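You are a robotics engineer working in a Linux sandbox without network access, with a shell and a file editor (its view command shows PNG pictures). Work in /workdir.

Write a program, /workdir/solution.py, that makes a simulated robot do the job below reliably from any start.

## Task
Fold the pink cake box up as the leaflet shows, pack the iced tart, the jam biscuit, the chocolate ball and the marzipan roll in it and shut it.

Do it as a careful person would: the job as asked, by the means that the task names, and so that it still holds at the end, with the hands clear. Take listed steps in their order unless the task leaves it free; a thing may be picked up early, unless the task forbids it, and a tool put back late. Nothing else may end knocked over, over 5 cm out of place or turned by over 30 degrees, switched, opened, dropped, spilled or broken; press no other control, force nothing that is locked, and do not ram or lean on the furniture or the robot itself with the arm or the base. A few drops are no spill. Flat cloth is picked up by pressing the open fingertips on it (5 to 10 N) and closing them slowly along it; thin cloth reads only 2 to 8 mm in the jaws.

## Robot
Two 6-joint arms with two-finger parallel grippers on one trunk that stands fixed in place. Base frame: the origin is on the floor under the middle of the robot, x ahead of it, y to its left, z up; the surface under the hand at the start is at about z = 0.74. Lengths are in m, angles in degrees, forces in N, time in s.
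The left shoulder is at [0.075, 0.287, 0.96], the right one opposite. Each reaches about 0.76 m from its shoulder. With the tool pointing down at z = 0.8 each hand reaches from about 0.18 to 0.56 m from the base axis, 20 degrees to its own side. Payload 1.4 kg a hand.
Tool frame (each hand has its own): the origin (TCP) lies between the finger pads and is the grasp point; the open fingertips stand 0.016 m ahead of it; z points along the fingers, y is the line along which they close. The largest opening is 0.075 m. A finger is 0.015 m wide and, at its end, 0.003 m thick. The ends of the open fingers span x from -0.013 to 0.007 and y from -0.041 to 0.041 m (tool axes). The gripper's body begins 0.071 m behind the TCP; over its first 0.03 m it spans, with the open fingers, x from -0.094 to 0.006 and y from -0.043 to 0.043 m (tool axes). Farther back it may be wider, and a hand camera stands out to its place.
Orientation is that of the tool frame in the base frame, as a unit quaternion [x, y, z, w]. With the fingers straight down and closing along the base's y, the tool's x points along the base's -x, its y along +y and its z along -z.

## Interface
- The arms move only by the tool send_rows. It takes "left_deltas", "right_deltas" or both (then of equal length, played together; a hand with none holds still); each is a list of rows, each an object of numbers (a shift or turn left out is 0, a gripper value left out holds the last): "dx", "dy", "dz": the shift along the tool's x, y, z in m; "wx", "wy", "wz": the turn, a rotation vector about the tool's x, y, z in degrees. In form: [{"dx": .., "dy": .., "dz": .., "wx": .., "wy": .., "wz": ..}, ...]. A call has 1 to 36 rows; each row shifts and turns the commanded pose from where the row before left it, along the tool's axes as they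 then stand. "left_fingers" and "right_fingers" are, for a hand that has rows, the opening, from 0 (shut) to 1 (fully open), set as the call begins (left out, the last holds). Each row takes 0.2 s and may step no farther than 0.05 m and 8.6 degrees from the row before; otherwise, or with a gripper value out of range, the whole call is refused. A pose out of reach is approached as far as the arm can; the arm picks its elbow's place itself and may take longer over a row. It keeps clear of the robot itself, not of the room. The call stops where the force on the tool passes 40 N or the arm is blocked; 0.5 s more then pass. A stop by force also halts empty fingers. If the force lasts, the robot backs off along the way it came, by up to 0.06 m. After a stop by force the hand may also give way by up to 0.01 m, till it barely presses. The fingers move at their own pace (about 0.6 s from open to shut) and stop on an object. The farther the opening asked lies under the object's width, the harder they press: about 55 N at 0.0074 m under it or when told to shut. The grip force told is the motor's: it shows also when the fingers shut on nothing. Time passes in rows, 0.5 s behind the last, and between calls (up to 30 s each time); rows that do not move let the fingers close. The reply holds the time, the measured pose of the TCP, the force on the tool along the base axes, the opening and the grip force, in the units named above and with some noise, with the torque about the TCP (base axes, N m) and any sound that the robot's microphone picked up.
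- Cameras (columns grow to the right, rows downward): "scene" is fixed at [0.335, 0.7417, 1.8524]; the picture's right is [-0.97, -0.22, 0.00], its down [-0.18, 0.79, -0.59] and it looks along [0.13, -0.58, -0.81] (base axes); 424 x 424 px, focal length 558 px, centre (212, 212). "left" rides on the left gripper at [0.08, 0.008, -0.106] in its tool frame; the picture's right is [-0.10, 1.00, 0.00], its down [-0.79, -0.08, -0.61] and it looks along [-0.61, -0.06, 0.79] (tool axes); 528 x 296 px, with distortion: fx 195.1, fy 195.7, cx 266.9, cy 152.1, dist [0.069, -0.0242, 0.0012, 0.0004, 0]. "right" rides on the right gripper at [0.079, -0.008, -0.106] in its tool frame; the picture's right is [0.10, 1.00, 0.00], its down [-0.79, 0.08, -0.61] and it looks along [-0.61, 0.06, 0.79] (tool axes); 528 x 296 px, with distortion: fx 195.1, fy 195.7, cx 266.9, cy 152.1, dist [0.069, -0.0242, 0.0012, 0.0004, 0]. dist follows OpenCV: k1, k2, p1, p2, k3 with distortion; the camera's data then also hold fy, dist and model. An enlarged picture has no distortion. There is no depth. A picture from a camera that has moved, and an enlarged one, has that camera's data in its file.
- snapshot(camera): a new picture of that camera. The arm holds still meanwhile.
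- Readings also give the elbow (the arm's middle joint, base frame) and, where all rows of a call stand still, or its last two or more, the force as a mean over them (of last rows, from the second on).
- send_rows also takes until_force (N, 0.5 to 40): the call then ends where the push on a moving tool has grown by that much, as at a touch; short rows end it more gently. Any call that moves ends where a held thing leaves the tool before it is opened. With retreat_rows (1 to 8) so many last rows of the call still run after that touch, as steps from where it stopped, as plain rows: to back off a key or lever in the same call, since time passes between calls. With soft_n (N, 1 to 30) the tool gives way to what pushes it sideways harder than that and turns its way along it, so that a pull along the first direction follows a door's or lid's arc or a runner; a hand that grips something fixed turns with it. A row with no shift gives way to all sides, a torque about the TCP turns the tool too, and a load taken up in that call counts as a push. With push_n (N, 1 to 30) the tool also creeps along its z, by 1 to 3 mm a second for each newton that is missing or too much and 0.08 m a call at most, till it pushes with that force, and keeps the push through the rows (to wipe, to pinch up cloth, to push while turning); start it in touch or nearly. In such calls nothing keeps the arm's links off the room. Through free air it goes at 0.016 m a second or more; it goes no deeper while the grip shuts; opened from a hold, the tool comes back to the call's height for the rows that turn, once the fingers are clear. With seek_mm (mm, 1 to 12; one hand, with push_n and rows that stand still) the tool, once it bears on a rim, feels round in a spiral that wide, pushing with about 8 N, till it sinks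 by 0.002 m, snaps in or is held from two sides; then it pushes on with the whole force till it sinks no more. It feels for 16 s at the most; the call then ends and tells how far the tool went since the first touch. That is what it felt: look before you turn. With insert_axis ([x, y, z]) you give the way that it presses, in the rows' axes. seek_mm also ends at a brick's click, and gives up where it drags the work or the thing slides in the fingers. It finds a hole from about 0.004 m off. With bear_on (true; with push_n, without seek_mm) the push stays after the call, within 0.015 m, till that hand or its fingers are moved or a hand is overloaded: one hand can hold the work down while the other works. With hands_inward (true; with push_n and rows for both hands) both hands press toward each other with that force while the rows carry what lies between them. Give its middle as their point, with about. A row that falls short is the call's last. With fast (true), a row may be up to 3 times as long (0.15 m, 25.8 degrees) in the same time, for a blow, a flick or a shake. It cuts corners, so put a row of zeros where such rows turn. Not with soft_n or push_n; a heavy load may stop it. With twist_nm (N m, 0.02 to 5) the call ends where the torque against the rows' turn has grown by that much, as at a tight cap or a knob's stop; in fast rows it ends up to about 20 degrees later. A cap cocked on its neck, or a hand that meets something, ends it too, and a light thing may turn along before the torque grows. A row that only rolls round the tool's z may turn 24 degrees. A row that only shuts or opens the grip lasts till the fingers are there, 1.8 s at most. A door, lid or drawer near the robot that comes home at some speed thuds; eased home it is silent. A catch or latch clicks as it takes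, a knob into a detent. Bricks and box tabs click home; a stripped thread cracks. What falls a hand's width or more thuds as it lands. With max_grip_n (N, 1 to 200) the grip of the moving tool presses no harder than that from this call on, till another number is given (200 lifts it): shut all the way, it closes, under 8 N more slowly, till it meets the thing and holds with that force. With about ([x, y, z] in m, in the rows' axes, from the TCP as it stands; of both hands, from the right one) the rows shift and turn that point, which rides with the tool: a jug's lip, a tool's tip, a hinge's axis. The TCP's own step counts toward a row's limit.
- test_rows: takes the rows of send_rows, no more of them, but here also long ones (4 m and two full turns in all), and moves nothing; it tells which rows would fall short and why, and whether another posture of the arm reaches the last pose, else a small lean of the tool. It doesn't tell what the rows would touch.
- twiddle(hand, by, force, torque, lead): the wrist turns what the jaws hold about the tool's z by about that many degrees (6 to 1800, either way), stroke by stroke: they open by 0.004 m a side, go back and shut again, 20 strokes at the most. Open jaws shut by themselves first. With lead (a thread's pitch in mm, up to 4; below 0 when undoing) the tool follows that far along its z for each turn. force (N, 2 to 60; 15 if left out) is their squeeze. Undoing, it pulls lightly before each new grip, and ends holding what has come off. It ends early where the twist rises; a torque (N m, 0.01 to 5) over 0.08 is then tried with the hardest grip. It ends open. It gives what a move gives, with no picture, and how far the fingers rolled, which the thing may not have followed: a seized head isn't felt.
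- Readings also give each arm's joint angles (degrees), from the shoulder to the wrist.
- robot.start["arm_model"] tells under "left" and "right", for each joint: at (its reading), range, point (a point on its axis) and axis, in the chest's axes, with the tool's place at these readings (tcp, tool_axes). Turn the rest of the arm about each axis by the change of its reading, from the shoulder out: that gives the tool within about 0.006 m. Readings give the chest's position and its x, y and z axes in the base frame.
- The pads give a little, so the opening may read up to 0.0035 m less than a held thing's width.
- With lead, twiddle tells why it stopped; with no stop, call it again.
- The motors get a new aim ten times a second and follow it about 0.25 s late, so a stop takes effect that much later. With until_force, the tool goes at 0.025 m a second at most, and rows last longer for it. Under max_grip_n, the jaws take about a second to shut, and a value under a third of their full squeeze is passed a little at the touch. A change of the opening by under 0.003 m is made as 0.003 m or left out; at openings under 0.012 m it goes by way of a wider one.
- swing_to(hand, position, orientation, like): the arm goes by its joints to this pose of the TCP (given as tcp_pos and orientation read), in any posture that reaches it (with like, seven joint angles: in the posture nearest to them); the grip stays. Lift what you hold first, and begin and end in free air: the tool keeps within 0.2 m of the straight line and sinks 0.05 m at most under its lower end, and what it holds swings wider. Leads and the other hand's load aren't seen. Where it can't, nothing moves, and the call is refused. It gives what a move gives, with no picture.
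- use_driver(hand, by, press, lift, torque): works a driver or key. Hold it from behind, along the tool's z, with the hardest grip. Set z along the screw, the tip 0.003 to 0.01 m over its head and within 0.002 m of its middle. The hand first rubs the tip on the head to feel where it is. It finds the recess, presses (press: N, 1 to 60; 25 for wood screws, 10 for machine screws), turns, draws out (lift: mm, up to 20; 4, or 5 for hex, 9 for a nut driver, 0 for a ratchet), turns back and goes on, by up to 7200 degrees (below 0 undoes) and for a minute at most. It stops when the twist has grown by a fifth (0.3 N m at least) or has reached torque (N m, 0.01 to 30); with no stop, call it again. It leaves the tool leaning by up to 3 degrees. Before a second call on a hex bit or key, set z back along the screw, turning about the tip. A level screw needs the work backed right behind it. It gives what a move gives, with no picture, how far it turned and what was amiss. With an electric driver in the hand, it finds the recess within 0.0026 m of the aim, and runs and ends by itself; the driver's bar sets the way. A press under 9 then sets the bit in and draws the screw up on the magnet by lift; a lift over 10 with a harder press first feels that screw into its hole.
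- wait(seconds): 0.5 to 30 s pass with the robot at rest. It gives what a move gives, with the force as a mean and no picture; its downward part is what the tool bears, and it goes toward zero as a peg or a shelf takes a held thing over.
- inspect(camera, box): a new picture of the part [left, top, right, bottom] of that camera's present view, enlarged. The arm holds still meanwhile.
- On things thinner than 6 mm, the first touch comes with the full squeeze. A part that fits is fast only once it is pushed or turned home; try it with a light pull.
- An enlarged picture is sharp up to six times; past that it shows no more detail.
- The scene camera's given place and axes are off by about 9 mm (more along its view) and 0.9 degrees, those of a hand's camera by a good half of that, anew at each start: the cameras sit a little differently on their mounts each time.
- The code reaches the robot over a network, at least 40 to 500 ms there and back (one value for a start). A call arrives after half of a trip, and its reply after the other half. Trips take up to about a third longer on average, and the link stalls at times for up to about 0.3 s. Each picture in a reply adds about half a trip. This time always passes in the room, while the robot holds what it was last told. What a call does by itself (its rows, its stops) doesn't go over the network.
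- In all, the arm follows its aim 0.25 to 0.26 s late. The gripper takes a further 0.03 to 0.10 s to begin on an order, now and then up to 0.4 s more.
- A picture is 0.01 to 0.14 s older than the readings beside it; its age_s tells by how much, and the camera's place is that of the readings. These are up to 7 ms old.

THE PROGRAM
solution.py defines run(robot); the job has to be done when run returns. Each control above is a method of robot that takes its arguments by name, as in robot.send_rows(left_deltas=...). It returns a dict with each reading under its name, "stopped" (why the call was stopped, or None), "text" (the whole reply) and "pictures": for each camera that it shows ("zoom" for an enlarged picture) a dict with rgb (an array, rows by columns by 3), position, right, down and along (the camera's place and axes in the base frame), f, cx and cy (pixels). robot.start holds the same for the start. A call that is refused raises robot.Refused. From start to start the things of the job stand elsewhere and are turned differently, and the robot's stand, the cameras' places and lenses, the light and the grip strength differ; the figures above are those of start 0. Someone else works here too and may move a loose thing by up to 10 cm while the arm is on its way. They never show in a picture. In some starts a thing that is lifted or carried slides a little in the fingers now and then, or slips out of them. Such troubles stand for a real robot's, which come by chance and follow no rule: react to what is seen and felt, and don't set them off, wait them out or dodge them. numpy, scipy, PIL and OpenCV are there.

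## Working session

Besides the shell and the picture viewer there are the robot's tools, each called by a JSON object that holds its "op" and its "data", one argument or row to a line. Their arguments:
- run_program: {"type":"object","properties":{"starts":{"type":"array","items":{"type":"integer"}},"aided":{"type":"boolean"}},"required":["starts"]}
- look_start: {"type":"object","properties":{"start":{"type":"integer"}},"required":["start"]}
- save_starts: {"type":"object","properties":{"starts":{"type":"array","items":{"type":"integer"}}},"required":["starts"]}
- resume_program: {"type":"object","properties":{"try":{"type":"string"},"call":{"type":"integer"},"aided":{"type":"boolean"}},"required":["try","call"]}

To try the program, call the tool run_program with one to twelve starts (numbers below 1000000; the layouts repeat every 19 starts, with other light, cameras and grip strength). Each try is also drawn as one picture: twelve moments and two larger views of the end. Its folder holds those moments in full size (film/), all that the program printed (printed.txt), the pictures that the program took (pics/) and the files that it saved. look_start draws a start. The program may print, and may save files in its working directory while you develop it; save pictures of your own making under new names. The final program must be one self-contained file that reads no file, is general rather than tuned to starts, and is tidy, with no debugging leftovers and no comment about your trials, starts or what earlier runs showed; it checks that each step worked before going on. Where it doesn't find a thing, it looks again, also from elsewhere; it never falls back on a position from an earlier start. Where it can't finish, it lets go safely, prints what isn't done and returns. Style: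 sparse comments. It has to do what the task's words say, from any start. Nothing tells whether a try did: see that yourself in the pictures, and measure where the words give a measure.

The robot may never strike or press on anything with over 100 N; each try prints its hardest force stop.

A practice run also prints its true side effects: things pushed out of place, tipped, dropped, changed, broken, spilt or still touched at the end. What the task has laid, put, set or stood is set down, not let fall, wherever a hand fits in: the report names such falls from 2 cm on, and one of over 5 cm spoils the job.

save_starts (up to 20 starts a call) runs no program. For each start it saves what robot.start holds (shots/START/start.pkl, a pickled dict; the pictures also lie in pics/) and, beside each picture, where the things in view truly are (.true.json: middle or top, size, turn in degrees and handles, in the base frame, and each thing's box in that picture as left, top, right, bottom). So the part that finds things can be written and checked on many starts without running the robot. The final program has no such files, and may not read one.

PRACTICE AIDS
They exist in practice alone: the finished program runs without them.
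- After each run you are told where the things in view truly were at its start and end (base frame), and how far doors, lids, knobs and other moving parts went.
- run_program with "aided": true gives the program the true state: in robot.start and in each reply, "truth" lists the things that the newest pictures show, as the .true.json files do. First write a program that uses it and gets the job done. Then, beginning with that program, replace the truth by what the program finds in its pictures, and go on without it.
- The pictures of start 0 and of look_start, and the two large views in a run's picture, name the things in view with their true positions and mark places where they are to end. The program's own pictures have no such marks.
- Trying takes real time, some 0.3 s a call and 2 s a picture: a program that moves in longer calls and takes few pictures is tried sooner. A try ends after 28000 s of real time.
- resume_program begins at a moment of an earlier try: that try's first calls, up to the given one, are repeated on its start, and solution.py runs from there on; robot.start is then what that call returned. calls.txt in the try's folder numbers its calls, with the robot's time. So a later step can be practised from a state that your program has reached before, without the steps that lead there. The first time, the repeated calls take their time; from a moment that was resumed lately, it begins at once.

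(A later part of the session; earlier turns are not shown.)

```bash
cd /workdir; wc -l src/*.py dev/*.py; cat src/a_geometry.py
```

```text
   215 src/a_geometry.py
   164 src/b_vision.py
   275 src/c_rig.py
   101 src/d_hands.py
   221 src/e_fold.py
    68 src/f_pack.py
   177 src/g_shut.py
    11 dev/b1.py
     2 dev/build.py
     5 dev/colchk.py
    48 dev/colfit.py
    17 dev/colfit2.py
    24 dev/colfit3.py
    17 dev/colfit4.py
    21 dev/colfit5.py
  1221 dev/core.py
     5 dev/d1.py
    10 dev/d2.py
    11 dev/d3.py
     5 dev/d4.py
     7 dev/d5.py
    19 dev/dbg.py
    57 dev/design.py
    44 dev/dry.py
    83 dev/harness.py
    55 dev/kin.py
   213 dev/lib.py
    93 dev/old_fold.py
   125 dev/old_hands.py
    24 dev/ortho.py
    29 dev/p1.py
    12 dev/sol_039.py
    11 dev/t1.py
    16 dev/t10.py
    12 dev/t11.py
    12 dev/t12.py
    13 dev/t2.py
    11 dev/t3.py
     8 dev/t4.py
    16 dev/t5.py
     8 dev/t6.py
    22 dev/t7.py
    18 dev/t8.py
    20 dev/t9.py
   120 dev/vis.py
    29 dev/viz.py
    35 dev/w1.py
    47 dev/w2.py
    40 dev/w3.py
    10 dev/w4.py
    17 dev/w5.py
     8 dev/w6.py
    11 dev/w7.py
  3863 total
"""Folds the roll-end cake box, packs the four cakes and shuts it. Lengths are in mm, angles in degrees."""
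from collections import namedtuple
from itertools import product

import cv2
import numpy as np
from scipy.ndimage import gaussian_filter1d, map_coordinates
from scipy.spatial.distance import cdist
from scipy.spatial.transform import Rotation

X, Y, Z = np.eye(3)
O = np.zeros(3)
DOWN = np.diag([-1.0, 1.0, -1.0])
TABLE = 740.0


class Failure(Exception):
    pass


def vec(*values):
    return np.array(values, float)


def unit(v):
    return np.asarray(v, float) / np.linalg.norm(v)


def turn(rotvec):
    return cv2.Rodrigues(np.radians(np.asarray(rotvec, float)))[0]


def rot(axis, angle):
    return turn(unit(axis) * angle)


def rotvec(R):
    return np.degrees(Rotation.from_matrix(R).as_rotvec())


def heading(angle):
    return rot(Z, angle) @ X


def bearing(v):
    return np.degrees(np.arctan2(v[1], v[0]))


def wrap(angle, period=360):
    return (angle + period / 2) % period - period / 2


# ---------------------------------------------------------------- arm kinematics; a pose is (fingertips, tool axes)

TIP = vec(0, 0, 16)
JOINT_RANGE = np.array([[-148, 173], [-88, 118], [32, 175], [-88, 88], [2, 178], [-118, 118]], float)
JOINT_STIFFNESS = vec(80, 80, 80, 10, 10, 10) * 1000
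JOINT_DRAG = vec(0.1, 0.35, 0.28, 0.17, 0.17, 0.17)
UPPER_ARM, FOREARM, ELBOW_BEND, REACH = 264.0, 252.3, np.radians(13.77), 507.0


def shoulder(side):
    return vec(60, 300 * side, 960)


def inverse(side, tip, R, reach=np.inf):
    wrist = tip - 43.8 * R[:, 0] - 182.4 * R[:, 2] - shoulder(side)
    out = heading(bearing(wrist))
    z = R[:, 2]
    pitch = np.arctan2(z @ out, z[2]) % (2 * np.pi)
    r, h = wrist @ out - 20 - 74 * np.sin(pitch), wrist[2] - 74 * np.cos(pitch)
    r = min(r, np.sqrt(reach ** 2 - h * h))
    c = (r * r + h * h - UPPER_ARM ** 2 - FOREARM ** 2) / (2 * UPPER_ARM * FOREARM)
    elbow = np.arccos(np.clip(c, -1, 1))
    q2 = np.arctan2(r, h) - np.arctan2(FOREARM * np.sin(elbow), UPPER_ARM + FOREARM * np.cos(elbow))
    q3 = elbow + ELBOW_BEND
    x = out * np.cos(pitch) - Z * np.sin(pitch)
    roll = np.arctan2(np.cross(x, R[:, 0]) @ z, x @ R[:, 0])
    lean = np.arcsin(np.clip(z @ np.cross(Z, out), -1, 1))
    return np.degrees([-side * np.arctan2(out[1], out[0]), q2, q3, pitch - q2 - q3,
                       np.pi / 2 + side * lean, -side * roll])


def links(side, joints):
    """The pose, and a point on each joint's axis and that axis."""
    q = np.radians(joints)
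    out = heading(-side * joints[0])
    across = vec(-out[1], out[0], 0)
    link = lambda a: out * np.sin(a) + Z * np.cos(a)
    pitch = q[1] + q[2] + q[3]
    p2 = shoulder(side) + 20 * out
    p3 = p2 + UPPER_ARM * link(q[1])
    p4 = p3 + FOREARM * link(q[1] + q[2] - ELBOW_BEND)
    p5 = p4 + 74 * link(pitch)
    lean = side * (q[4] - np.pi / 2)
    x0, z = link(pitch + np.pi / 2), link(pitch) * np.cos(lean) + across * np.sin(lean)
    x = rot(z, -side * joints[5]) @ x0
    points = np.array([shoulder(side), p2, p3, p4, p5, p5])
    axes = np.array([-side * Z, across, across, across, -side * x0, -side * z])
    return p5 + 43.8 * x + 182.4 * z, np.c_[x, np.cross(z, x), z], points, axes


def forward(side, joints):
    return links(side, joints)[:2]


def jacobian(side, joints):
    tip, _, points, axes = links(side, joints)
    return np.c_[np.cross(axes, tip - points), axes].T


def within_reach(side, tip, R):
    """The pose, drawn in toward the shoulder and turned as far as the joints' ranges call for."""
    return forward(side, np.clip(inverse(side, tip, R, 504), JOINT_RANGE[:, 0] + 2, JOINT_RANGE[:, 1] - 2))


def joint_margin(joints):
    return min(np.min(joints - JOINT_RANGE[:, 0]), np.min(JOINT_RANGE[:, 1] - joints))


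HAND_BALLS = np.array([[-50, 0, -155], [-80, 54, -84], [-80, -54, -84], [85, 0, -134], [15, 0, -120],
                       [-12, 55, -55], [-12, -55, -55], [0, 30, -10], [0, -30, -10]], float)
BALL_RADII = vec(50, 20, 20, 36, 22, 28, 24, 22, 14, 14, 14, 8, 12, 12, 8, 8)


def arm_balls(side, joints):
    """The centres of balls that cover the arm from the elbow on."""
    tip, R, (_, _, elbow, wrist, hub, _), axes = links(side, joints)
    motor = 75 * side * axes[4]
    return np.r_[np.linspace(elbow, wrist, 4), [(wrist + hub) / 2 + motor, hub + motor, hub], tip + HAND_BALLS @ R.T]


def hand_distance(points, opening):
    """How far points, given in the tool's axes from the fingertips, are from the fingers, gripper and camera."""
    x, y, height = points[:, 0], np.abs(points[:, 1]), -points[:, 2]
    fingers = np.max([x - 7, 0.6 * (-x - 7 - 1.4 * height), opening / 2 - y, y - opening / 2 - 2.5 - 0.3 * height,
                      -height, height - 63], 0)
    body = np.max([x - 7, -x - 94, y - 40 - 0.27 * opening, 63 - height], 0)
    return np.min([fingers, body, np.linalg.norm(points - [80, 0, -130], axis=1) - 30], 0)


# ---------------------------------------------------------------- the box; x points to the lid, y to the left

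CARD = 1.5
HALF_DEPTH, HALF_WIDTH, HEIGHT = 58.5, 90.8, 52.0
EAR = [(60, 88.5), (60, 138.5), (64.5, 142.5), (93, 142.5), (106.5, 118), (109, 88.5)]
WING = [(112.5, 82.4), (114.5, 91), (120, 100), (133, 112), (146, 120), (158, 125.5), (202.5, 125.5), (217.5, 82.4)]


def mirrored(half):
    return half + [(x, -y) for x, y in half[::-1]]


def scaled(outline, sx, sy):
    return [(x * sx, y * sy) for x, y in outline]


# Each panel: its parent, a point on its crease, the crease's axis and its outline on the flat blank.
PANELS = {
    'floor': (None, O, X, mirrored([(-58.5, 90.8), (58.5, 90.8)])),
    'front': ('floor', -58.5 * X, Y, mirrored([(-100.2, 3), (-103, 7.4), (-110.5, 10.5), (-110.5, 88.5), (-58.5, 88.5)])),
    'back': ('floor', 58.5 * X, -Y, mirrored([(58.5, 88.5), (110.7, 88.5)])),
    'lid': ('back', 110.7 * X, -Y, mirrored([(110.7, 82.4), (223.5, 82.4)])),
    'tuck': ('lid', 223.5 * X, -Y, mirrored([(223.5, 78), (247, 78), (256, 76), (263, 71), (267.5, 64), (269.5, 55)])),
}
for _name, _s in (('left', 1), ('right', -1)):
    for _part, _parent, _y, _outline in (
            ('outer', 'floor', 90.8, [(-58.5, 90.8), (-58.5, 142.8), (58.5, 142.8), (58.5, 90.8)]),
            ('top', _name + ' outer', 142.8, [(-55.5, 142.8), (-55.5, 147.6), (55.5, 147.6), (55.5, 142.8)]),
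            ('inner', _name + ' top', 147.6, [(-55.5, 147.6), (-52.7, 197.2), (52.7, 197.2), (55.5, 147.6)]),
            ('front ear', 'front', 88.5, scaled(EAR, -1, 1)),
            ('back ear', 'back', 88.5, EAR),
            ('wing', 'lid', 82.4, WING)):
        PANELS[f'{_name} {_part}'] = (_parent, _y * _s * Y, _s * X, scaled(_outline, 1, _s))
FLAPS = list(PANELS)[1:]


def panel_frames(angles):
    """Where each panel's flat coordinates lie in the box's frame, for the angles of FLAPS."""
    frames = {'floor': (CARD / 2 * Z, np.eye(3))}
    for name, angle in zip(FLAPS, angles):
        parent, point, axis, _ = PANELS[name]
        (o, R), Q = frames[parent], turn(axis * angle)
        frames[name] = (o + R @ (point - Q @ point), R @ Q)
    return frames


def rim_points(step):
    points, tangents, owners = [], [], []
    for i, (_, _, _, outline) in enumerate(PANELS.values()):
        corners = np.c_[outline, np.zeros(len(outline))]
        for a, b in zip(corners, np.roll(corners, -1, 0)):
            n = int(np.ceil(np.linalg.norm(b - a) / step))
            points += [a + (b - a) * k / n for k in range(n)]
            tangents += [(b - a) / n] * n
            owners += [i] * n
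    return np.array(points), np.array(tangents), np.array(owners)


def face_points(step):
    grid = np.mgrid[-110:270:step, -192:197:step].reshape(2, -1).T.astype(float)
    inside = [(x, y, 0, i) for i, panel in enumerate(PANELS.values()) for x, y in grid
              if cv2.pointPolygonTest(np.float32(panel[3]), (x, y), True) > 1]
    return np.array(inside)[:, :3], np.array(inside)[:, 3].astype(int)


RIM, RIM_STEP, RIM_OWNER = rim_points(5)
FACE, FACE_OWNER = face_points(16)


def place(angles, points, owners):
    origins, axes = map(np.array, zip(*panel_frames(angles).values()))
    return origins[owners] + np.einsum('nij,nj->ni', axes[owners], points), axes[owners]
```

```bash
cd /workdir; cat src/b_vision.py
```

```text
# ---------------------------------------------------------------- pictures

class Picture:
    def __init__(self, data):
        self.rgb = np.asarray(data['rgb'])
        self.position = np.array(data['position']) * 1000
        self.axes = Rotation.from_matrix(np.c_[data['right'], data['down'], data['along']]).as_matrix()
        self.focal = vec(data['f'], data.get('fy', data['f']))
        self.centre = vec(data['cx'], data['cy']) - 0.5
        self.distortion = np.array(data.get('dist', [0] * 5), float)
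        self.smooth = cv2.GaussianBlur(self.rgb.astype(np.float32), (0, 0), 0.7)
        logs = np.log(self.smooth + 8)
        self.pinkness = 0.6 * logs[..., 0] + logs[..., 2] - 1.6 * logs[..., 1]
        self.brightness = self.smooth.max(2)
        self.dark = self.brightness < 0.45 * np.percentile(self.brightness, 75)
        reddish = (logs[..., 0] > logs[..., 1] + 0.15) & (self.brightness > 45)
        candidates = self.pinkness[reddish & (self.pinkness > 0.12) & (self.brightness > 90)]
        self.pinkness -= np.median(candidates) if len(candidates) > 500 else 0.25
        self.pink = reddish & (self.pinkness > -0.11)
        self.evidence = np.where(self.pink, 1, np.where(self.dark, 0, -1)).astype(np.int8)

    def project(self, points):
        """Pixels of points given in the camera's axes."""
        xy = points[..., :2] / np.maximum(points[..., 2:], 2)
        r2 = np.minimum(np.sum(xy * xy, -1, keepdims=True), 3)
        k1, k2, p1, p2, _ = self.distortion
        xy = xy * (1 + k1 * r2 + k2 * r2 * r2 + 2 * (xy @ [p2, p1])[..., None] * (r2 < 3)) + r2 * [p2, p1]
        return self.centre + self.focal * xy

    def rays(self, pixels):
        K = np.array([[self.focal[0], 0, self.centre[0]], [0, self.focal[1], self.centre[1]], [0, 0, 1]])
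        xy = cv2.undistortPoints(np.asarray(pixels, float).reshape(-1, 1, 2), K, self.distortion).reshape(-1, 2)
        return np.c_[xy, np.ones(len(xy))]

    def holds(self, pixels, border=0):
        return np.all((pixels >= border) & (pixels <= np.array(self.rgb.shape[1::-1]) - 1 - border), -1)

    def lookup(self, image, pixels):
        """The image's value at each pixel, 0 outside of it."""
        inside = self.holds(pixels)
        u, v = np.moveaxis(np.rint(pixels * inside[..., None]).astype(int), -1, 0)
        return image[v, u] * inside

    def silhouette(self, position, axes, angles):
        pixels = self.project((place(angles, RIM, RIM_OWNER)[0] - position) @ axes)
        pixels = np.int32(np.clip(pixels, -2e4, 2e4) * 8)
        mask = np.zeros(self.rgb.shape[:2], np.uint8)
        for i in range(len(PANELS)):
            cv2.fillPoly(mask, [pixels[RIM_OWNER == i]], 1, shift=3)
        return mask

    def agreement(self, position, axes, angles):
        return int(np.sum(self.evidence * self.silhouette(position, axes, angles)))

    def match_outline(self, position, axes, angles, span):
        """The rim points on the box's silhouette, with the pixel and normal of the pink edge nearest to each."""
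        points, frames = place(angles, RIM + RIM_STEP / 2, RIM_OWNER)
        facing = np.sign(np.sum(frames[:, :, 2] * (position - points), 1))[:, None]
        points = points + facing * frames[:, :, 2] * CARD / 2
        pixels = self.project((points - position) @ axes)
        ahead = points + 0.2 * np.einsum('nij,nj->ni', frames, RIM_STEP)
        normals = (self.project((ahead - position) @ axes) - pixels)[:, ::-1] * [-1, 1]
        normals /= np.linalg.norm(normals, axis=1, keepdims=True) + 1e-9
        mask = self.silhouette(position, axes, angles).astype(int)
        side = self.lookup(mask, pixels - 3.5 * normals) - self.lookup(mask, pixels + 3.5 * normals)
        use = np.flatnonzero((side != 0) & self.holds(pixels, 5) & ((points - position) @ axes[:, 2] > 40))
        pixels, normals = pixels[use], normals[use] * side[use, None]
        offsets = np.arange(-span - 3, span + 3.1, 0.5)
        where = np.moveaxis(pixels[:, None] + offsets[:, None] * normals[:, None], -1, 0)[::-1]
        pinkness = map_coordinates(self.pinkness, where, order=1, mode='nearest')
        brightness = map_coordinates(self.brightness, where, order=1, mode='nearest')
        slope = -2 * gaussian_filter1d(pinkness, 2, order=1, axis=1)
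        usable = (np.roll(brightness, -6, 1) > 0.6 * np.roll(brightness, 6, 1)) & (np.roll(pinkness, 6, 1) > -0.13)
        usable[:, :6] = usable[:, -6:] = False
        best = np.argmax(slope * usable * np.exp(-0.35 * (offsets / span) ** 2), 1).clip(1, len(offsets) - 2)
        rows = np.arange(len(use))
        a, b, c = (slope[rows, best + k] for k in (-1, 0, 1))
        shift = offsets[best] + np.clip(0.25 * (a - c) / np.minimum(a - 2 * b + c, -1e-9), -0.5, 0.5)
        found = (b > 0.035) & usable[rows, best]
        local = (RIM + RIM_STEP / 2 + facing * Z * CARD / 2)[use][found]
        return local, RIM_OWNER[use][found], (pixels + shift[:, None] * normals)[found], normals[found]

    def fingertips(self, expected):
        """The pixels where the flanks of the two open fingers meet, or None against a busy background."""
        grey = cv2.GaussianBlur(self.rgb.astype(np.float32).max(2), (0, 0), 0.5)
        tips = []
        for u0, v0 in np.rint(expected).astype(int):
            patch = grey[v0 - 22:v0 + 45, u0 - 35:u0 + 36]
            finger, ground = np.percentile(patch[-12:], 10), np.median(patch[:15])
            labels = cv2.connectedComponents(np.uint8(patch < finger + 0.45 * (ground - finger)))[1]
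            if not labels[-1].any():
                return None
            blob = labels == np.bincount(labels[-1][labels[-1] > 0]).argmax()
            top = np.flatnonzero(blob.any(1))[0]
            if not 2 <= top <= 42:
                return None
            rows, flanks = np.arange(top + 4, top + 20), []
            for row in rows:
                columns = np.flatnonzero(blob[row])
                if columns[0] < 5 or columns[-1] > 65:
                    return None
                for column, way in ((columns[0], -1), (columns[-1], 1)):
                    profile = patch[row, column + way * np.arange(-2, 5)]
                    low, high = min(profile[:3].min(), patch[row, columns].min() + 15), profile[-2:].mean()
                    below = np.flatnonzero(profile[:-1] < (low + high) / 2)
                    if len(below) == 0 or high - low < 25:
                        return None
                    k = below[-1]
                    part = ((low + high) / 2 - profile[k]) / max(profile[k + 1] - profile[k], 1e-3)
                    flanks.append(column + way * (k - 2 + part))
            flanks = np.reshape(flanks, (-1, 2))
            slopes, starts = np.polyfit(rows, flanks, 1)
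            if np.std(rows[:, None] * slopes + starts - flanks, 0).max() > 0.5:
                return None
            row = (7 - (starts[1] - starts[0])) / (slopes[1] - slopes[0])
            tips.append((u0 - 35 + np.mean(slopes * row + starts), v0 - 22 + row))
        return np.array(tips)


def fit_box(picture, position, axes, angles, covariance, spans):
    """Corrects the camera's pose in the box's frame and the flaps' angles, whose joint covariance is given.
    Returns the correction, its covariance and how many rim points agree with it."""
    prior = np.linalg.inv(covariance)
    change, information, inliers = np.zeros(len(prior)), prior, 0
    for span in spans:
        p, R, a = position + change[:3], turn(change[3:6]) @ axes, angles + change[6:]
        local, owners, pixels, normals = picture.match_outline(p, R, a, span)
        if len(local) < 12:
            return change, np.linalg.inv(information), 0

        def misfit(d):
            points = place(angles + d[6:], local, owners)[0] - position - d[:3]
            return np.sum((picture.project(points @ turn(d[3:6]) @ axes) - pixels) * normals, 1)

        error = misfit(change)
        J = np.array([(misfit(change + 0.01 * e) - error) / 0.01 for e in np.eye(len(prior))]).T
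        error, origin = error - J @ change, change
        for k in range(10):
            weights = 0.4 / (1 + ((error + J @ change) / max(0.8, span / 3 * 0.75 ** k)) ** 2)
            information = J.T @ (J * weights[:, None]) + prior
            change = -np.linalg.solve(information, J.T @ (weights * error))
        inliers = int(np.sum(np.abs(misfit(change)) < 1.3))
        if span <= 6 and np.abs(J @ (change - origin)).max() < 0.5:
            break
    return change, np.linalg.inv(information), inliers


def search_box(views, angles, centre, reach, yaws):
    """The box poses (x, y, yaw) around centre that best cover the pink in views of (picture, position, axes)."""
    points = place(angles, FACE, FACE_OWNER)[0]
    shifts = np.mgrid[-reach:reach + 1:12, -reach:reach + 1:12, 0:1].reshape(3, -1).T + vec(*centre[:2], TABLE)
    best = []
    for yaw in yaws:
        score = 0
        for picture, position, axes in views:
            worth = cv2.GaussianBlur(np.where(picture.evidence < 0, -2, picture.evidence).astype(np.float32), (0, 0), 3)
            seen = np.float32((shifts - position) @ axes)[:, None] + np.float32(points @ rot(Z, yaw).T @ axes)
            score = score + picture.lookup(worth, picture.project(seen)).sum(1)
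        best.append((score.max(), *shifts[score.argmax(), :2], yaw))
    best = np.array(best)
    peaks = (best[:, 0] >= np.roll(best[:, 0], 1)) & (best[:, 0] >= np.roll(best[:, 0], -1))
    return best[peaks][np.argsort(-best[peaks, 0])][:3, 1:]
```

```bash
cd /workdir; cat src/c_rig.py src/d_hands.py
```

```text
# ---------------------------------------------------------------- the robot and what it knows

BOX, ANGLES = slice(0, 3), slice(3, 3 + len(FLAPS))
FINGER_APEXES = np.array([[3, -38.75, -2.3], [3, 38.75, -2.3]])


class Arm:
    def __init__(self, name, start):
        self.name, self.side = name, 1 if name == 'left' else -1
        first = ANGLES.stop + (12 if self.side < 0 else 0)
        self.offsets, self.mount_errors = slice(first, first + 6), slice(first + 6, first + 12)
        self.read(start)
        self.command = self.sent = self.reading
        self.sag, self.drag = np.zeros(6), np.zeros(6)
        self.looked_from = self.joints
        self.calibrations = 0
        (tip, R), picture = self.reading, Picture(start['pictures'][name])
        self.mount = R.T @ (picture.position - tip), R.T @ picture.axes

    def read(self, reply):
        R = Rotation.from_quat(reply[self.name + '_orientation']).as_matrix()
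        self.reading = np.array(reply[self.name + '_tcp_pos']) * 1000 + R @ TIP, R
        self.joints = inverse(self.side, *self.reading)
        self.width = reply[self.name + '_width'] * 1000

    def lead(self, pose):
        """Takes a pose as the next command; returns what to send so that sag and friction are made up for."""
        joints = inverse(self.side, *pose, REACH)
        self.drag = np.clip(self.drag + (joints - inverse(self.side, *self.command, REACH)) / 2, -JOINT_DRAG, JOINT_DRAG)
        self.command = pose
        return forward(self.side, np.clip(joints + self.sag + self.drag, JOINT_RANGE[:, 0] + 1, JOINT_RANGE[:, 1] - 1))

    def strain(self):
        return inverse(self.side, *self.sent) - self.joints - self.sag - self.drag

    def camera_mount(self, state):
        errors = state[self.mount_errors]
        return self.mount[0] + errors[:3], turn(errors[3:]) @ self.mount[1]

    def camera(self, state):
        tip, R = forward(self.side, self.joints + state[self.offsets])
        position, axes = self.camera_mount(state)
        return tip + R @ position, R @ axes


def box_frame(state):
    return vec(state[0], state[1], TABLE), rot(Z, state[2])


def rows_between(start, goal, step, swing):
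    """Rows that take the fingertips straight to the goal, each with the pose it ends in."""
    (tip0, R0), (tip1, R1) = start, goal
    w = rotvec(R0.T @ R1)
    n = max(1, int(np.ceil(max(np.linalg.norm(tip1 - tip0) / step, np.linalg.norm(w) / swing))))
    poses = [(tip0 + (tip1 - tip0) * k / n, R0 @ turn(w * k / n)) for k in range(n + 1)]
    rows = []
    for (a, A), (b, B) in zip(poses, poses[1:]):
        shift = A.T @ (b - B @ TIP - a + A @ TIP) / 1000
        rows.append((dict(zip(('dx', 'dy', 'dz', 'wx', 'wy', 'wz'), map(float, (*shift, *w / n)))), (b, B)))
    return rows


class Rig:
    """Keeps one Kalman estimate of the box's pose, its flaps' angles and each arm's joint and camera errors."""

    def __init__(self, robot):
        self.robot = robot
        self.left, self.right = self.arms = [Arm(name, robot.start) for name in ('left', 'right')]
        self.state = np.zeros(ANGLES.stop + 24)
        arm_errors = [1.2, 1.2, 1.2, 1.8, 1.8, 1.8, 4, 4, 4, 0.35, 0.35, 0.35]
        self.covariance = np.diag(vec(100, 100, 30, *[0.05] * len(FLAPS), *arm_errors * 2) ** 2)
        self.stopped, self.clicks = None, 0

    def angle(self, flap):
        return self.state[ANGLES][FLAPS.index(flap)]

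    def doubt(self, flap):
        return np.sqrt(np.diag(self.covariance)[ANGLES][FLAPS.index(flap)])

    def assume(self, index, value, doubt):
        self.state[index] = value
        self.covariance[index, :] = self.covariance[:, index] = 0
        self.covariance[index, index] = doubt ** 2

    def expect(self, flap, angle, doubt):
        self.assume(ANGLES.start + FLAPS.index(flap), angle, doubt)

    def loosen(self, shift, yaw):
        self.covariance[BOX, BOX] += np.diag([shift, shift, yaw]) ** 2

    def angles(self, shape):
        return [shape.get(flap, angle) for flap, angle in zip(FLAPS, self.state[ANGLES])]

    def on(self, panel, point, shape=None):
        """Where a point of the flat blank lies in the box's frame, as it's folded now or with some other angles."""
        o, R = panel_frames(self.angles(shape or {}))[panel]
        return o + R @ point

    def to_world(self, point, R):
        o, B = box_frame(self.state)
        return o + B @ point, B @ R

    def pose(self, arm):
        """Where the fingertips truly are, in the base frame."""
        return forward(arm.side, arm.joints + self.state[arm.offsets])

    def where(self, arm, at=O):
        (o, B), (tip, R) = box_frame(self.state), self.pose(arm)
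        return B.T @ (tip + R @ at - o)

    def aim_world(self, arm, point, R, force=O, at=O):
        """The command that brings the tool's point `at` there and lets it push with that force."""
        joints = inverse(arm.side, point - R @ at, R)
        torques = jacobian(arm.side, joints).T @ np.r_[force, np.cross(R @ at, force)]
        return forward(arm.side, joints - self.state[arm.offsets] + np.degrees(torques / JOINT_STIFFNESS))

    def aim(self, arm, point, R, force=O, at=O):
        return self.aim_world(arm, *self.to_world(point, R), box_frame(self.state)[1] @ force, at)

    def push(self, arm):
        """The force that the joints' deflection tells of, in the box's axes."""
        weights = 1 / vec(6, 8, 7, 0.7, 0.7, 0.7)
        torques = JOINT_STIFFNESS * np.radians(arm.strain())
        J = jacobian(arm.side, arm.joints)[:3]
        return box_frame(self.state)[1].T @ np.linalg.lstsq(J.T * weights[:, None], weights * torques, rcond=None)[0]

    def take(self, reply):
        for arm in self.arms:
            arm.read(reply)
        self.stopped = reply['stopped'] or ('out of reach' if 'out of reach' in reply['text'] else None)
        self.clicks += reply['text'].count('click')
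        return reply

    def run(self, paths, step=25, swing=7.5, openings=None, pause=0, **options):
        """Plays the arms' lists of commands together; tells whether they ran to their end."""
        plans = {}
        for arm, path in paths.items():
            plans[arm], path = [], [arm.lead(pose) for pose in path]
            for start, goal in zip([arm.sent] + path, path or [arm.sent]):
                plans[arm] += rows_between(start, goal, step, swing)
        length = max(map(len, plans.values())) + pause
        for first in range(0, length, 36):
            arguments = dict(options)
            for arm, plan in plans.items():
                plan += [({'dx': 0.0}, plan[-1][1])] * (length - len(plan))
                arguments[arm.name + '_deltas'] = [row for row, _ in plan[first:first + 36]]
                arm.sent = plan[first:first + 36][-1][1]
            for arm, opening in (openings or {}).items():
                arguments[arm.name + '_fingers'] = float(np.clip(opening / 75, 0, 1))
            self.take(self.robot.send_rows(**arguments))
            if self.stopped:
                for arm in plans:
                    arm.command = arm.sent = arm.reading
                return False
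        return True

    def move(self, arm, *path, opening=None, **options):
        return self.run({arm: list(path)}, openings=None if opening is None else {arm: opening}, **options)

    def wait(self, seconds):
        self.take(self.robot.wait(seconds=seconds))

    def transit(self, arm, goal, height):
        """Commands that rise to a height over the table, swing over by the joints and come down on the goal."""
        def raised(tip, R):
            overhang = max(0, np.max(BALL_RADII[7:] - HAND_BALLS @ R[2]))
            return within_reach(arm.side, vec(*tip[:2], max(tip[2], TABLE + height + overhang)), R)

        ends = [raised(*arm.command), raised(*goal)]
        first, last = (inverse(arm.side, *pose) for pose in ends)
        path = [ends[0]]
        n = int(np.ceil(max(np.abs(last - first).max() / 14, np.linalg.norm(ends[1][0] - ends[0][0]) / 70, 1)))
        path += [raised(*forward(arm.side, first + (last - first) * k / n)) for k in range(1, n + 1)]
        return [pose for before, pose in zip([arm.command] + path, path + [goal])
                if np.linalg.norm(pose[0] - before[0]) + np.linalg.norm(pose[1] - before[1]) > 1e-3]

    def snapshot(self, arm):
        picture = Picture(self.robot.snapshot(camera=arm.name)['pictures'][arm.name])
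        R = picture.axes @ arm.mount[1].T
        arm.joints = inverse(arm.side, picture.position - R @ arm.mount[0], R)
        moved = np.minimum(np.abs(arm.joints - arm.looked_from) / 25, 1)
        self.covariance[arm.offsets, arm.offsets] += np.diag(0.04 * moved + 0.002)
        arm.looked_from = arm.joints
        if not self.stopped:
            arm.sag = np.clip(arm.sag + arm.strain(), -2, 2)
        if arm.width > 74 and arm.calibrations < 4:
            self.calibrate(arm, picture)
        return picture

    def linearise(self, function, indices):
        J = np.zeros((len(function(self.state)), len(self.state)))
        for i in indices:
            J[:, i] = (function(self.state + 0.01 * np.eye(len(self.state))[i]) - function(self.state)) / 0.01
        return J

    def calibrate(self, arm, picture):
        """Learns how the camera sits from where it sees the open fingertips."""
        def apexes(state):
            position, axes = arm.camera_mount(state)
            return picture.project((FINGER_APEXES - position) @ axes).ravel()

        seen = picture.fingertips(picture.project((FINGER_APEXES - arm.mount[0]) @ arm.mount[1]))
        if seen is None:
            return
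        J = self.linearise(apexes, np.r_[arm.mount_errors])
        spread, surprise = J @ self.covariance @ J.T + 0.8 ** 2 * np.eye(4), seen.ravel() - apexes(self.state)
        if surprise @ np.linalg.solve(spread, surprise) < 20:
            gain = self.covariance @ J.T @ np.linalg.inv(spread)
            self.state = self.state + gain @ surprise
            self.covariance = self.covariance - gain @ J @ self.covariance
            arm.calibrations += 1

    def view(self, arm, state=None):
        """The camera's pose in the box's frame."""
        state = self.state if state is None else state
        (o, B), (position, axes) = box_frame(state), arm.camera(state)
        return B.T @ (position - o), B.T @ axes

    def register(self, arm, picture, spans=(20, 12, 6, 4, 3, 3), needed=25):
        """Updates the estimate from a picture if the box is found in it about where it's expected."""
        position, axes = self.view(arm)

        def seen(state):
            p, R = self.view(arm, state)
            return np.r_[p - position, rotvec(R @ axes.T), state[ANGLES] - self.state[ANGLES]]

        J = self.linearise(seen, np.r_[BOX, ANGLES, arm.offsets, arm.mount_errors])
        spread = J @ self.covariance @ J.T + np.diag(np.r_[[0.3] * 3, [0.1] * 3, [0.01] * len(FLAPS)]) ** 2
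        change, left, inliers = fit_box(picture, position, axes, self.state[ANGLES], spread, spans)
        mask = picture.silhouette(position + change[:3], turn(change[3:6]) @ axes, self.state[ANGLES] + change[6:])
        core = cv2.erode(mask, np.ones((5, 5), np.uint8)) > 0
        around = cv2.dilate(mask, np.ones((41, 41), np.uint8)) > cv2.dilate(mask, np.ones((7, 7), np.uint8))
        self.quality = inliers, np.sum(picture.pink & around) / max(np.sum(picture.pink & core), 1), \
            np.sum((picture.evidence < 0) & core) / max(np.sum(picture.pink & core), 1)
        if inliers < needed or self.quality[1] > 0.06:
            return False
        gain = self.covariance @ J.T @ np.linalg.inv(spread)
        self.state = self.state + gain @ change
        self.covariance = self.covariance - gain @ (spread - left) @ gain.T
        return True

    def scan(self, arm, picture, flap, low, high):
        """Sets a flap to the angle that suits the picture best."""
        view, index = self.view(arm), FLAPS.index(flap)
        candidates = np.arange(low, high + 1, 5.0)
        scores = np.array([picture.agreement(*view, np.where(np.arange(len(FLAPS)) == index, a, self.state[ANGLES]))
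                           for a in candidates])
        good = candidates[scores > scores.max() - 40]
        self.expect(flap, good[np.argmin(np.abs(good - self.angle(flap)))], max(5, np.ptp(good) / 2))

    def recover(self, arm, picture, reach, yaws, others=()):
        """Searches a picture for a box that isn't where it was expected."""
        before = self.state, self.covariance
        others = [(p, p.position, p.axes) for p in others]
        best, best_score = before, -np.inf
        for pose in search_box([(picture, *arm.camera(self.state))] + others, self.state[ANGLES], self.state[BOX], reach, yaws):
            self.state, self.covariance = before[0].copy(), before[1].copy()
            for i in range(3):
                self.assume(i, pose[i], (20, 20, 8)[i])
            if self.register(arm, picture, (30, 20, 12, 6, 4, 3, 3), 50):
                o, B = box_frame(self.state)
                views = [(picture, *self.view(arm))] + [(p, B.T @ (position - o), B.T @ axes) for p, position, axes in others]
                score = sum(p.agreement(position, axes, self.state[ANGLES]) for p, position, axes in views)
                if score > best_score:
                    best, best_score = (self.state, self.covariance), score
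        self.state, self.covariance = best
        return best is not before

    def look(self, arm, scans=()):
        picture = self.snapshot(arm)
        for flap, low, high in scans:
            self.scan(arm, picture, flap, low, high)
        return self.register(arm, picture) or self.recover(arm, picture, 132, self.state[2] + np.arange(-48, 49, 6))


# ---------------------------------------------------------------- moves; poses are in the box's frame unless named otherwise

FREE_NEAR, FREE_FAR, FREE_RIGHT = 178, 640, 32


def hand(yaw, toward=X, lean=0):
    """Tool axes, fingers down: the camera behind the heading yaw, the tips swung by lean toward a direction."""
    return rot(np.cross(toward, Z), lean) @ rot(Z, yaw) @ DOWN


def pad(R, direction, opening=75):
    """The tool's point at the end of the finger pad that lies toward a direction."""
    return np.sign(R[:, 1] @ direction) * opening / 2 * Y


def lower_corner(R):
    return np.clip(-60 * R[2, 0], -5, 5) * X


def astride(inward, camera_side, skew=0):
    """Tool axes, on the flat blank, with a pad on each face of the card and the fingers pointing inward."""
    return rot(Z, skew) @ np.c_[camera_side, np.cross(inward, camera_side), inward]


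def family(flap):
    return [flap] + [name for child, panel in PANELS.items() if panel[0] == flap for name in family(child)]


class Hands(Rig):
    def note(self, *a):
        pass

    def rim(self):
        return place(self.state[ANGLES], RIM, RIM_OWNER)[0]

    def held(self, panel, point, R, shape=None):
        """The pose of a hand that holds a panel at a point of the flat blank."""
        o, F = panel_frames(self.angles(shape or {}))[panel]
        return o + F @ point, F @ R

    def go(self, arm, *poses, force=O, at=O, **options):
        return self.move(arm, *[self.aim(arm, *pose, force, at) for pose in poses], **options)

    def travel(self, arm, goal, opening):
        height = max(self.rim()[:, 2].max(), 40) + 30
        return self.move(arm, *self.transit(arm, goal, height), opening=opening, step=40, swing=8.2)

    def park(self, arm):
        self.travel(arm, (vec(300, 460 if arm is self.left else -300, 950), DOWN), None)

    def hover(self, arm, point, R, scans=(), at=O):
        """Goes to a pose by the box with open fingers and checks from there where the box is."""
        for _ in range(3):
            self.travel(arm, self.aim(arm, point, R, at=at), 75)
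            if not self.look(arm, scans):
                raise Failure('the box is lost from sight')
            if np.linalg.norm(self.where(arm, at) - point) < 15:
                return
        raise Failure(f'the {arm.name} hand does not get to the box')

    def pin(self, arm, spot, R, force=12):
        """Holds the card down with the shut fingers."""
        at = lower_corner(R)
        self.hover(arm, spot - 95 * R[:, 2], R, at=at)
        self.go(arm, (spot - 85 * R[:, 2], R), at=at, opening=0, pause=1)
        self.go(arm, (spot - 13 * R[:, 2], R), at=at, step=20)
        touch, pressed = (self.aim(arm, spot + CARD * Z, R, -f * Z, at)[0] for f in (0, force))
        force *= min(1, 132 / np.linalg.norm(pressed - touch))
        self.go(arm, (spot + CARD * Z, R), at=at, step=5)
        self.move(arm, *[self.aim(arm, spot + CARD * Z, R, -f * force * Z, at) for f in (0.33, 0.67, 1)], step=12)

    def withdraw(self, arm, distance=85, opening=None):
        """Lets off any push and draws the hand back along its fingers."""
        tip, R = self.pose(arm)
        back = within_reach(arm.side, *self.aim_world(arm, tip - distance * R[:, 2], R))
        self.move(arm, self.aim_world(arm, tip, R), back, opening=opening)

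    def in_free_area(self, x, y, yaw):
        """The nearest pose at which the box keeps off the robot, the tray and the leaflet."""
        reach = self.rim() @ rot(Z, yaw).T
        x = max(min(x, self.far - reach[:, 0].max()), FREE_NEAR - reach[:, 0].min())
        return vec(x, max(y, FREE_RIGHT - reach[:, 1].min()), yaw)

    def carry(self, arm, pose, goal, force=O):
        """Takes the box along to a pose (x, y, yaw) with a hand that holds it."""
        start, path = self.state[BOX].copy(), []
        for share in np.linspace(0, 1, 2 + int(abs(goal[2] - start[2]) / 12)):
            self.state[BOX] = self.in_free_area(*(start + share * (goal - start)))
            path.append(self.aim(arm, *pose, force))
        self.move(arm, *path, step=14, swing=5, pause=1)
        self.loosen(5, 3)

    def drag(self, goal, force=6):
        """Slides the flat blank's middle to a place (x, y)."""
        arm, R = self.left, hand(-self.state[2])
        self.pin(arm, O, R, force)
        spot, shift = self.where(arm) * [1, 1, 0] + CARD * Z, np.r_[goal - self.state[:2], 0]
        self.state[:2] = goal
        self.go(arm, (spot, R), force=force * (0.5 * box_frame(self.state)[1].T @ unit(shift) - Z), step=12, pause=1)
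        self.withdraw(arm)
        self.loosen(10, 5)
```

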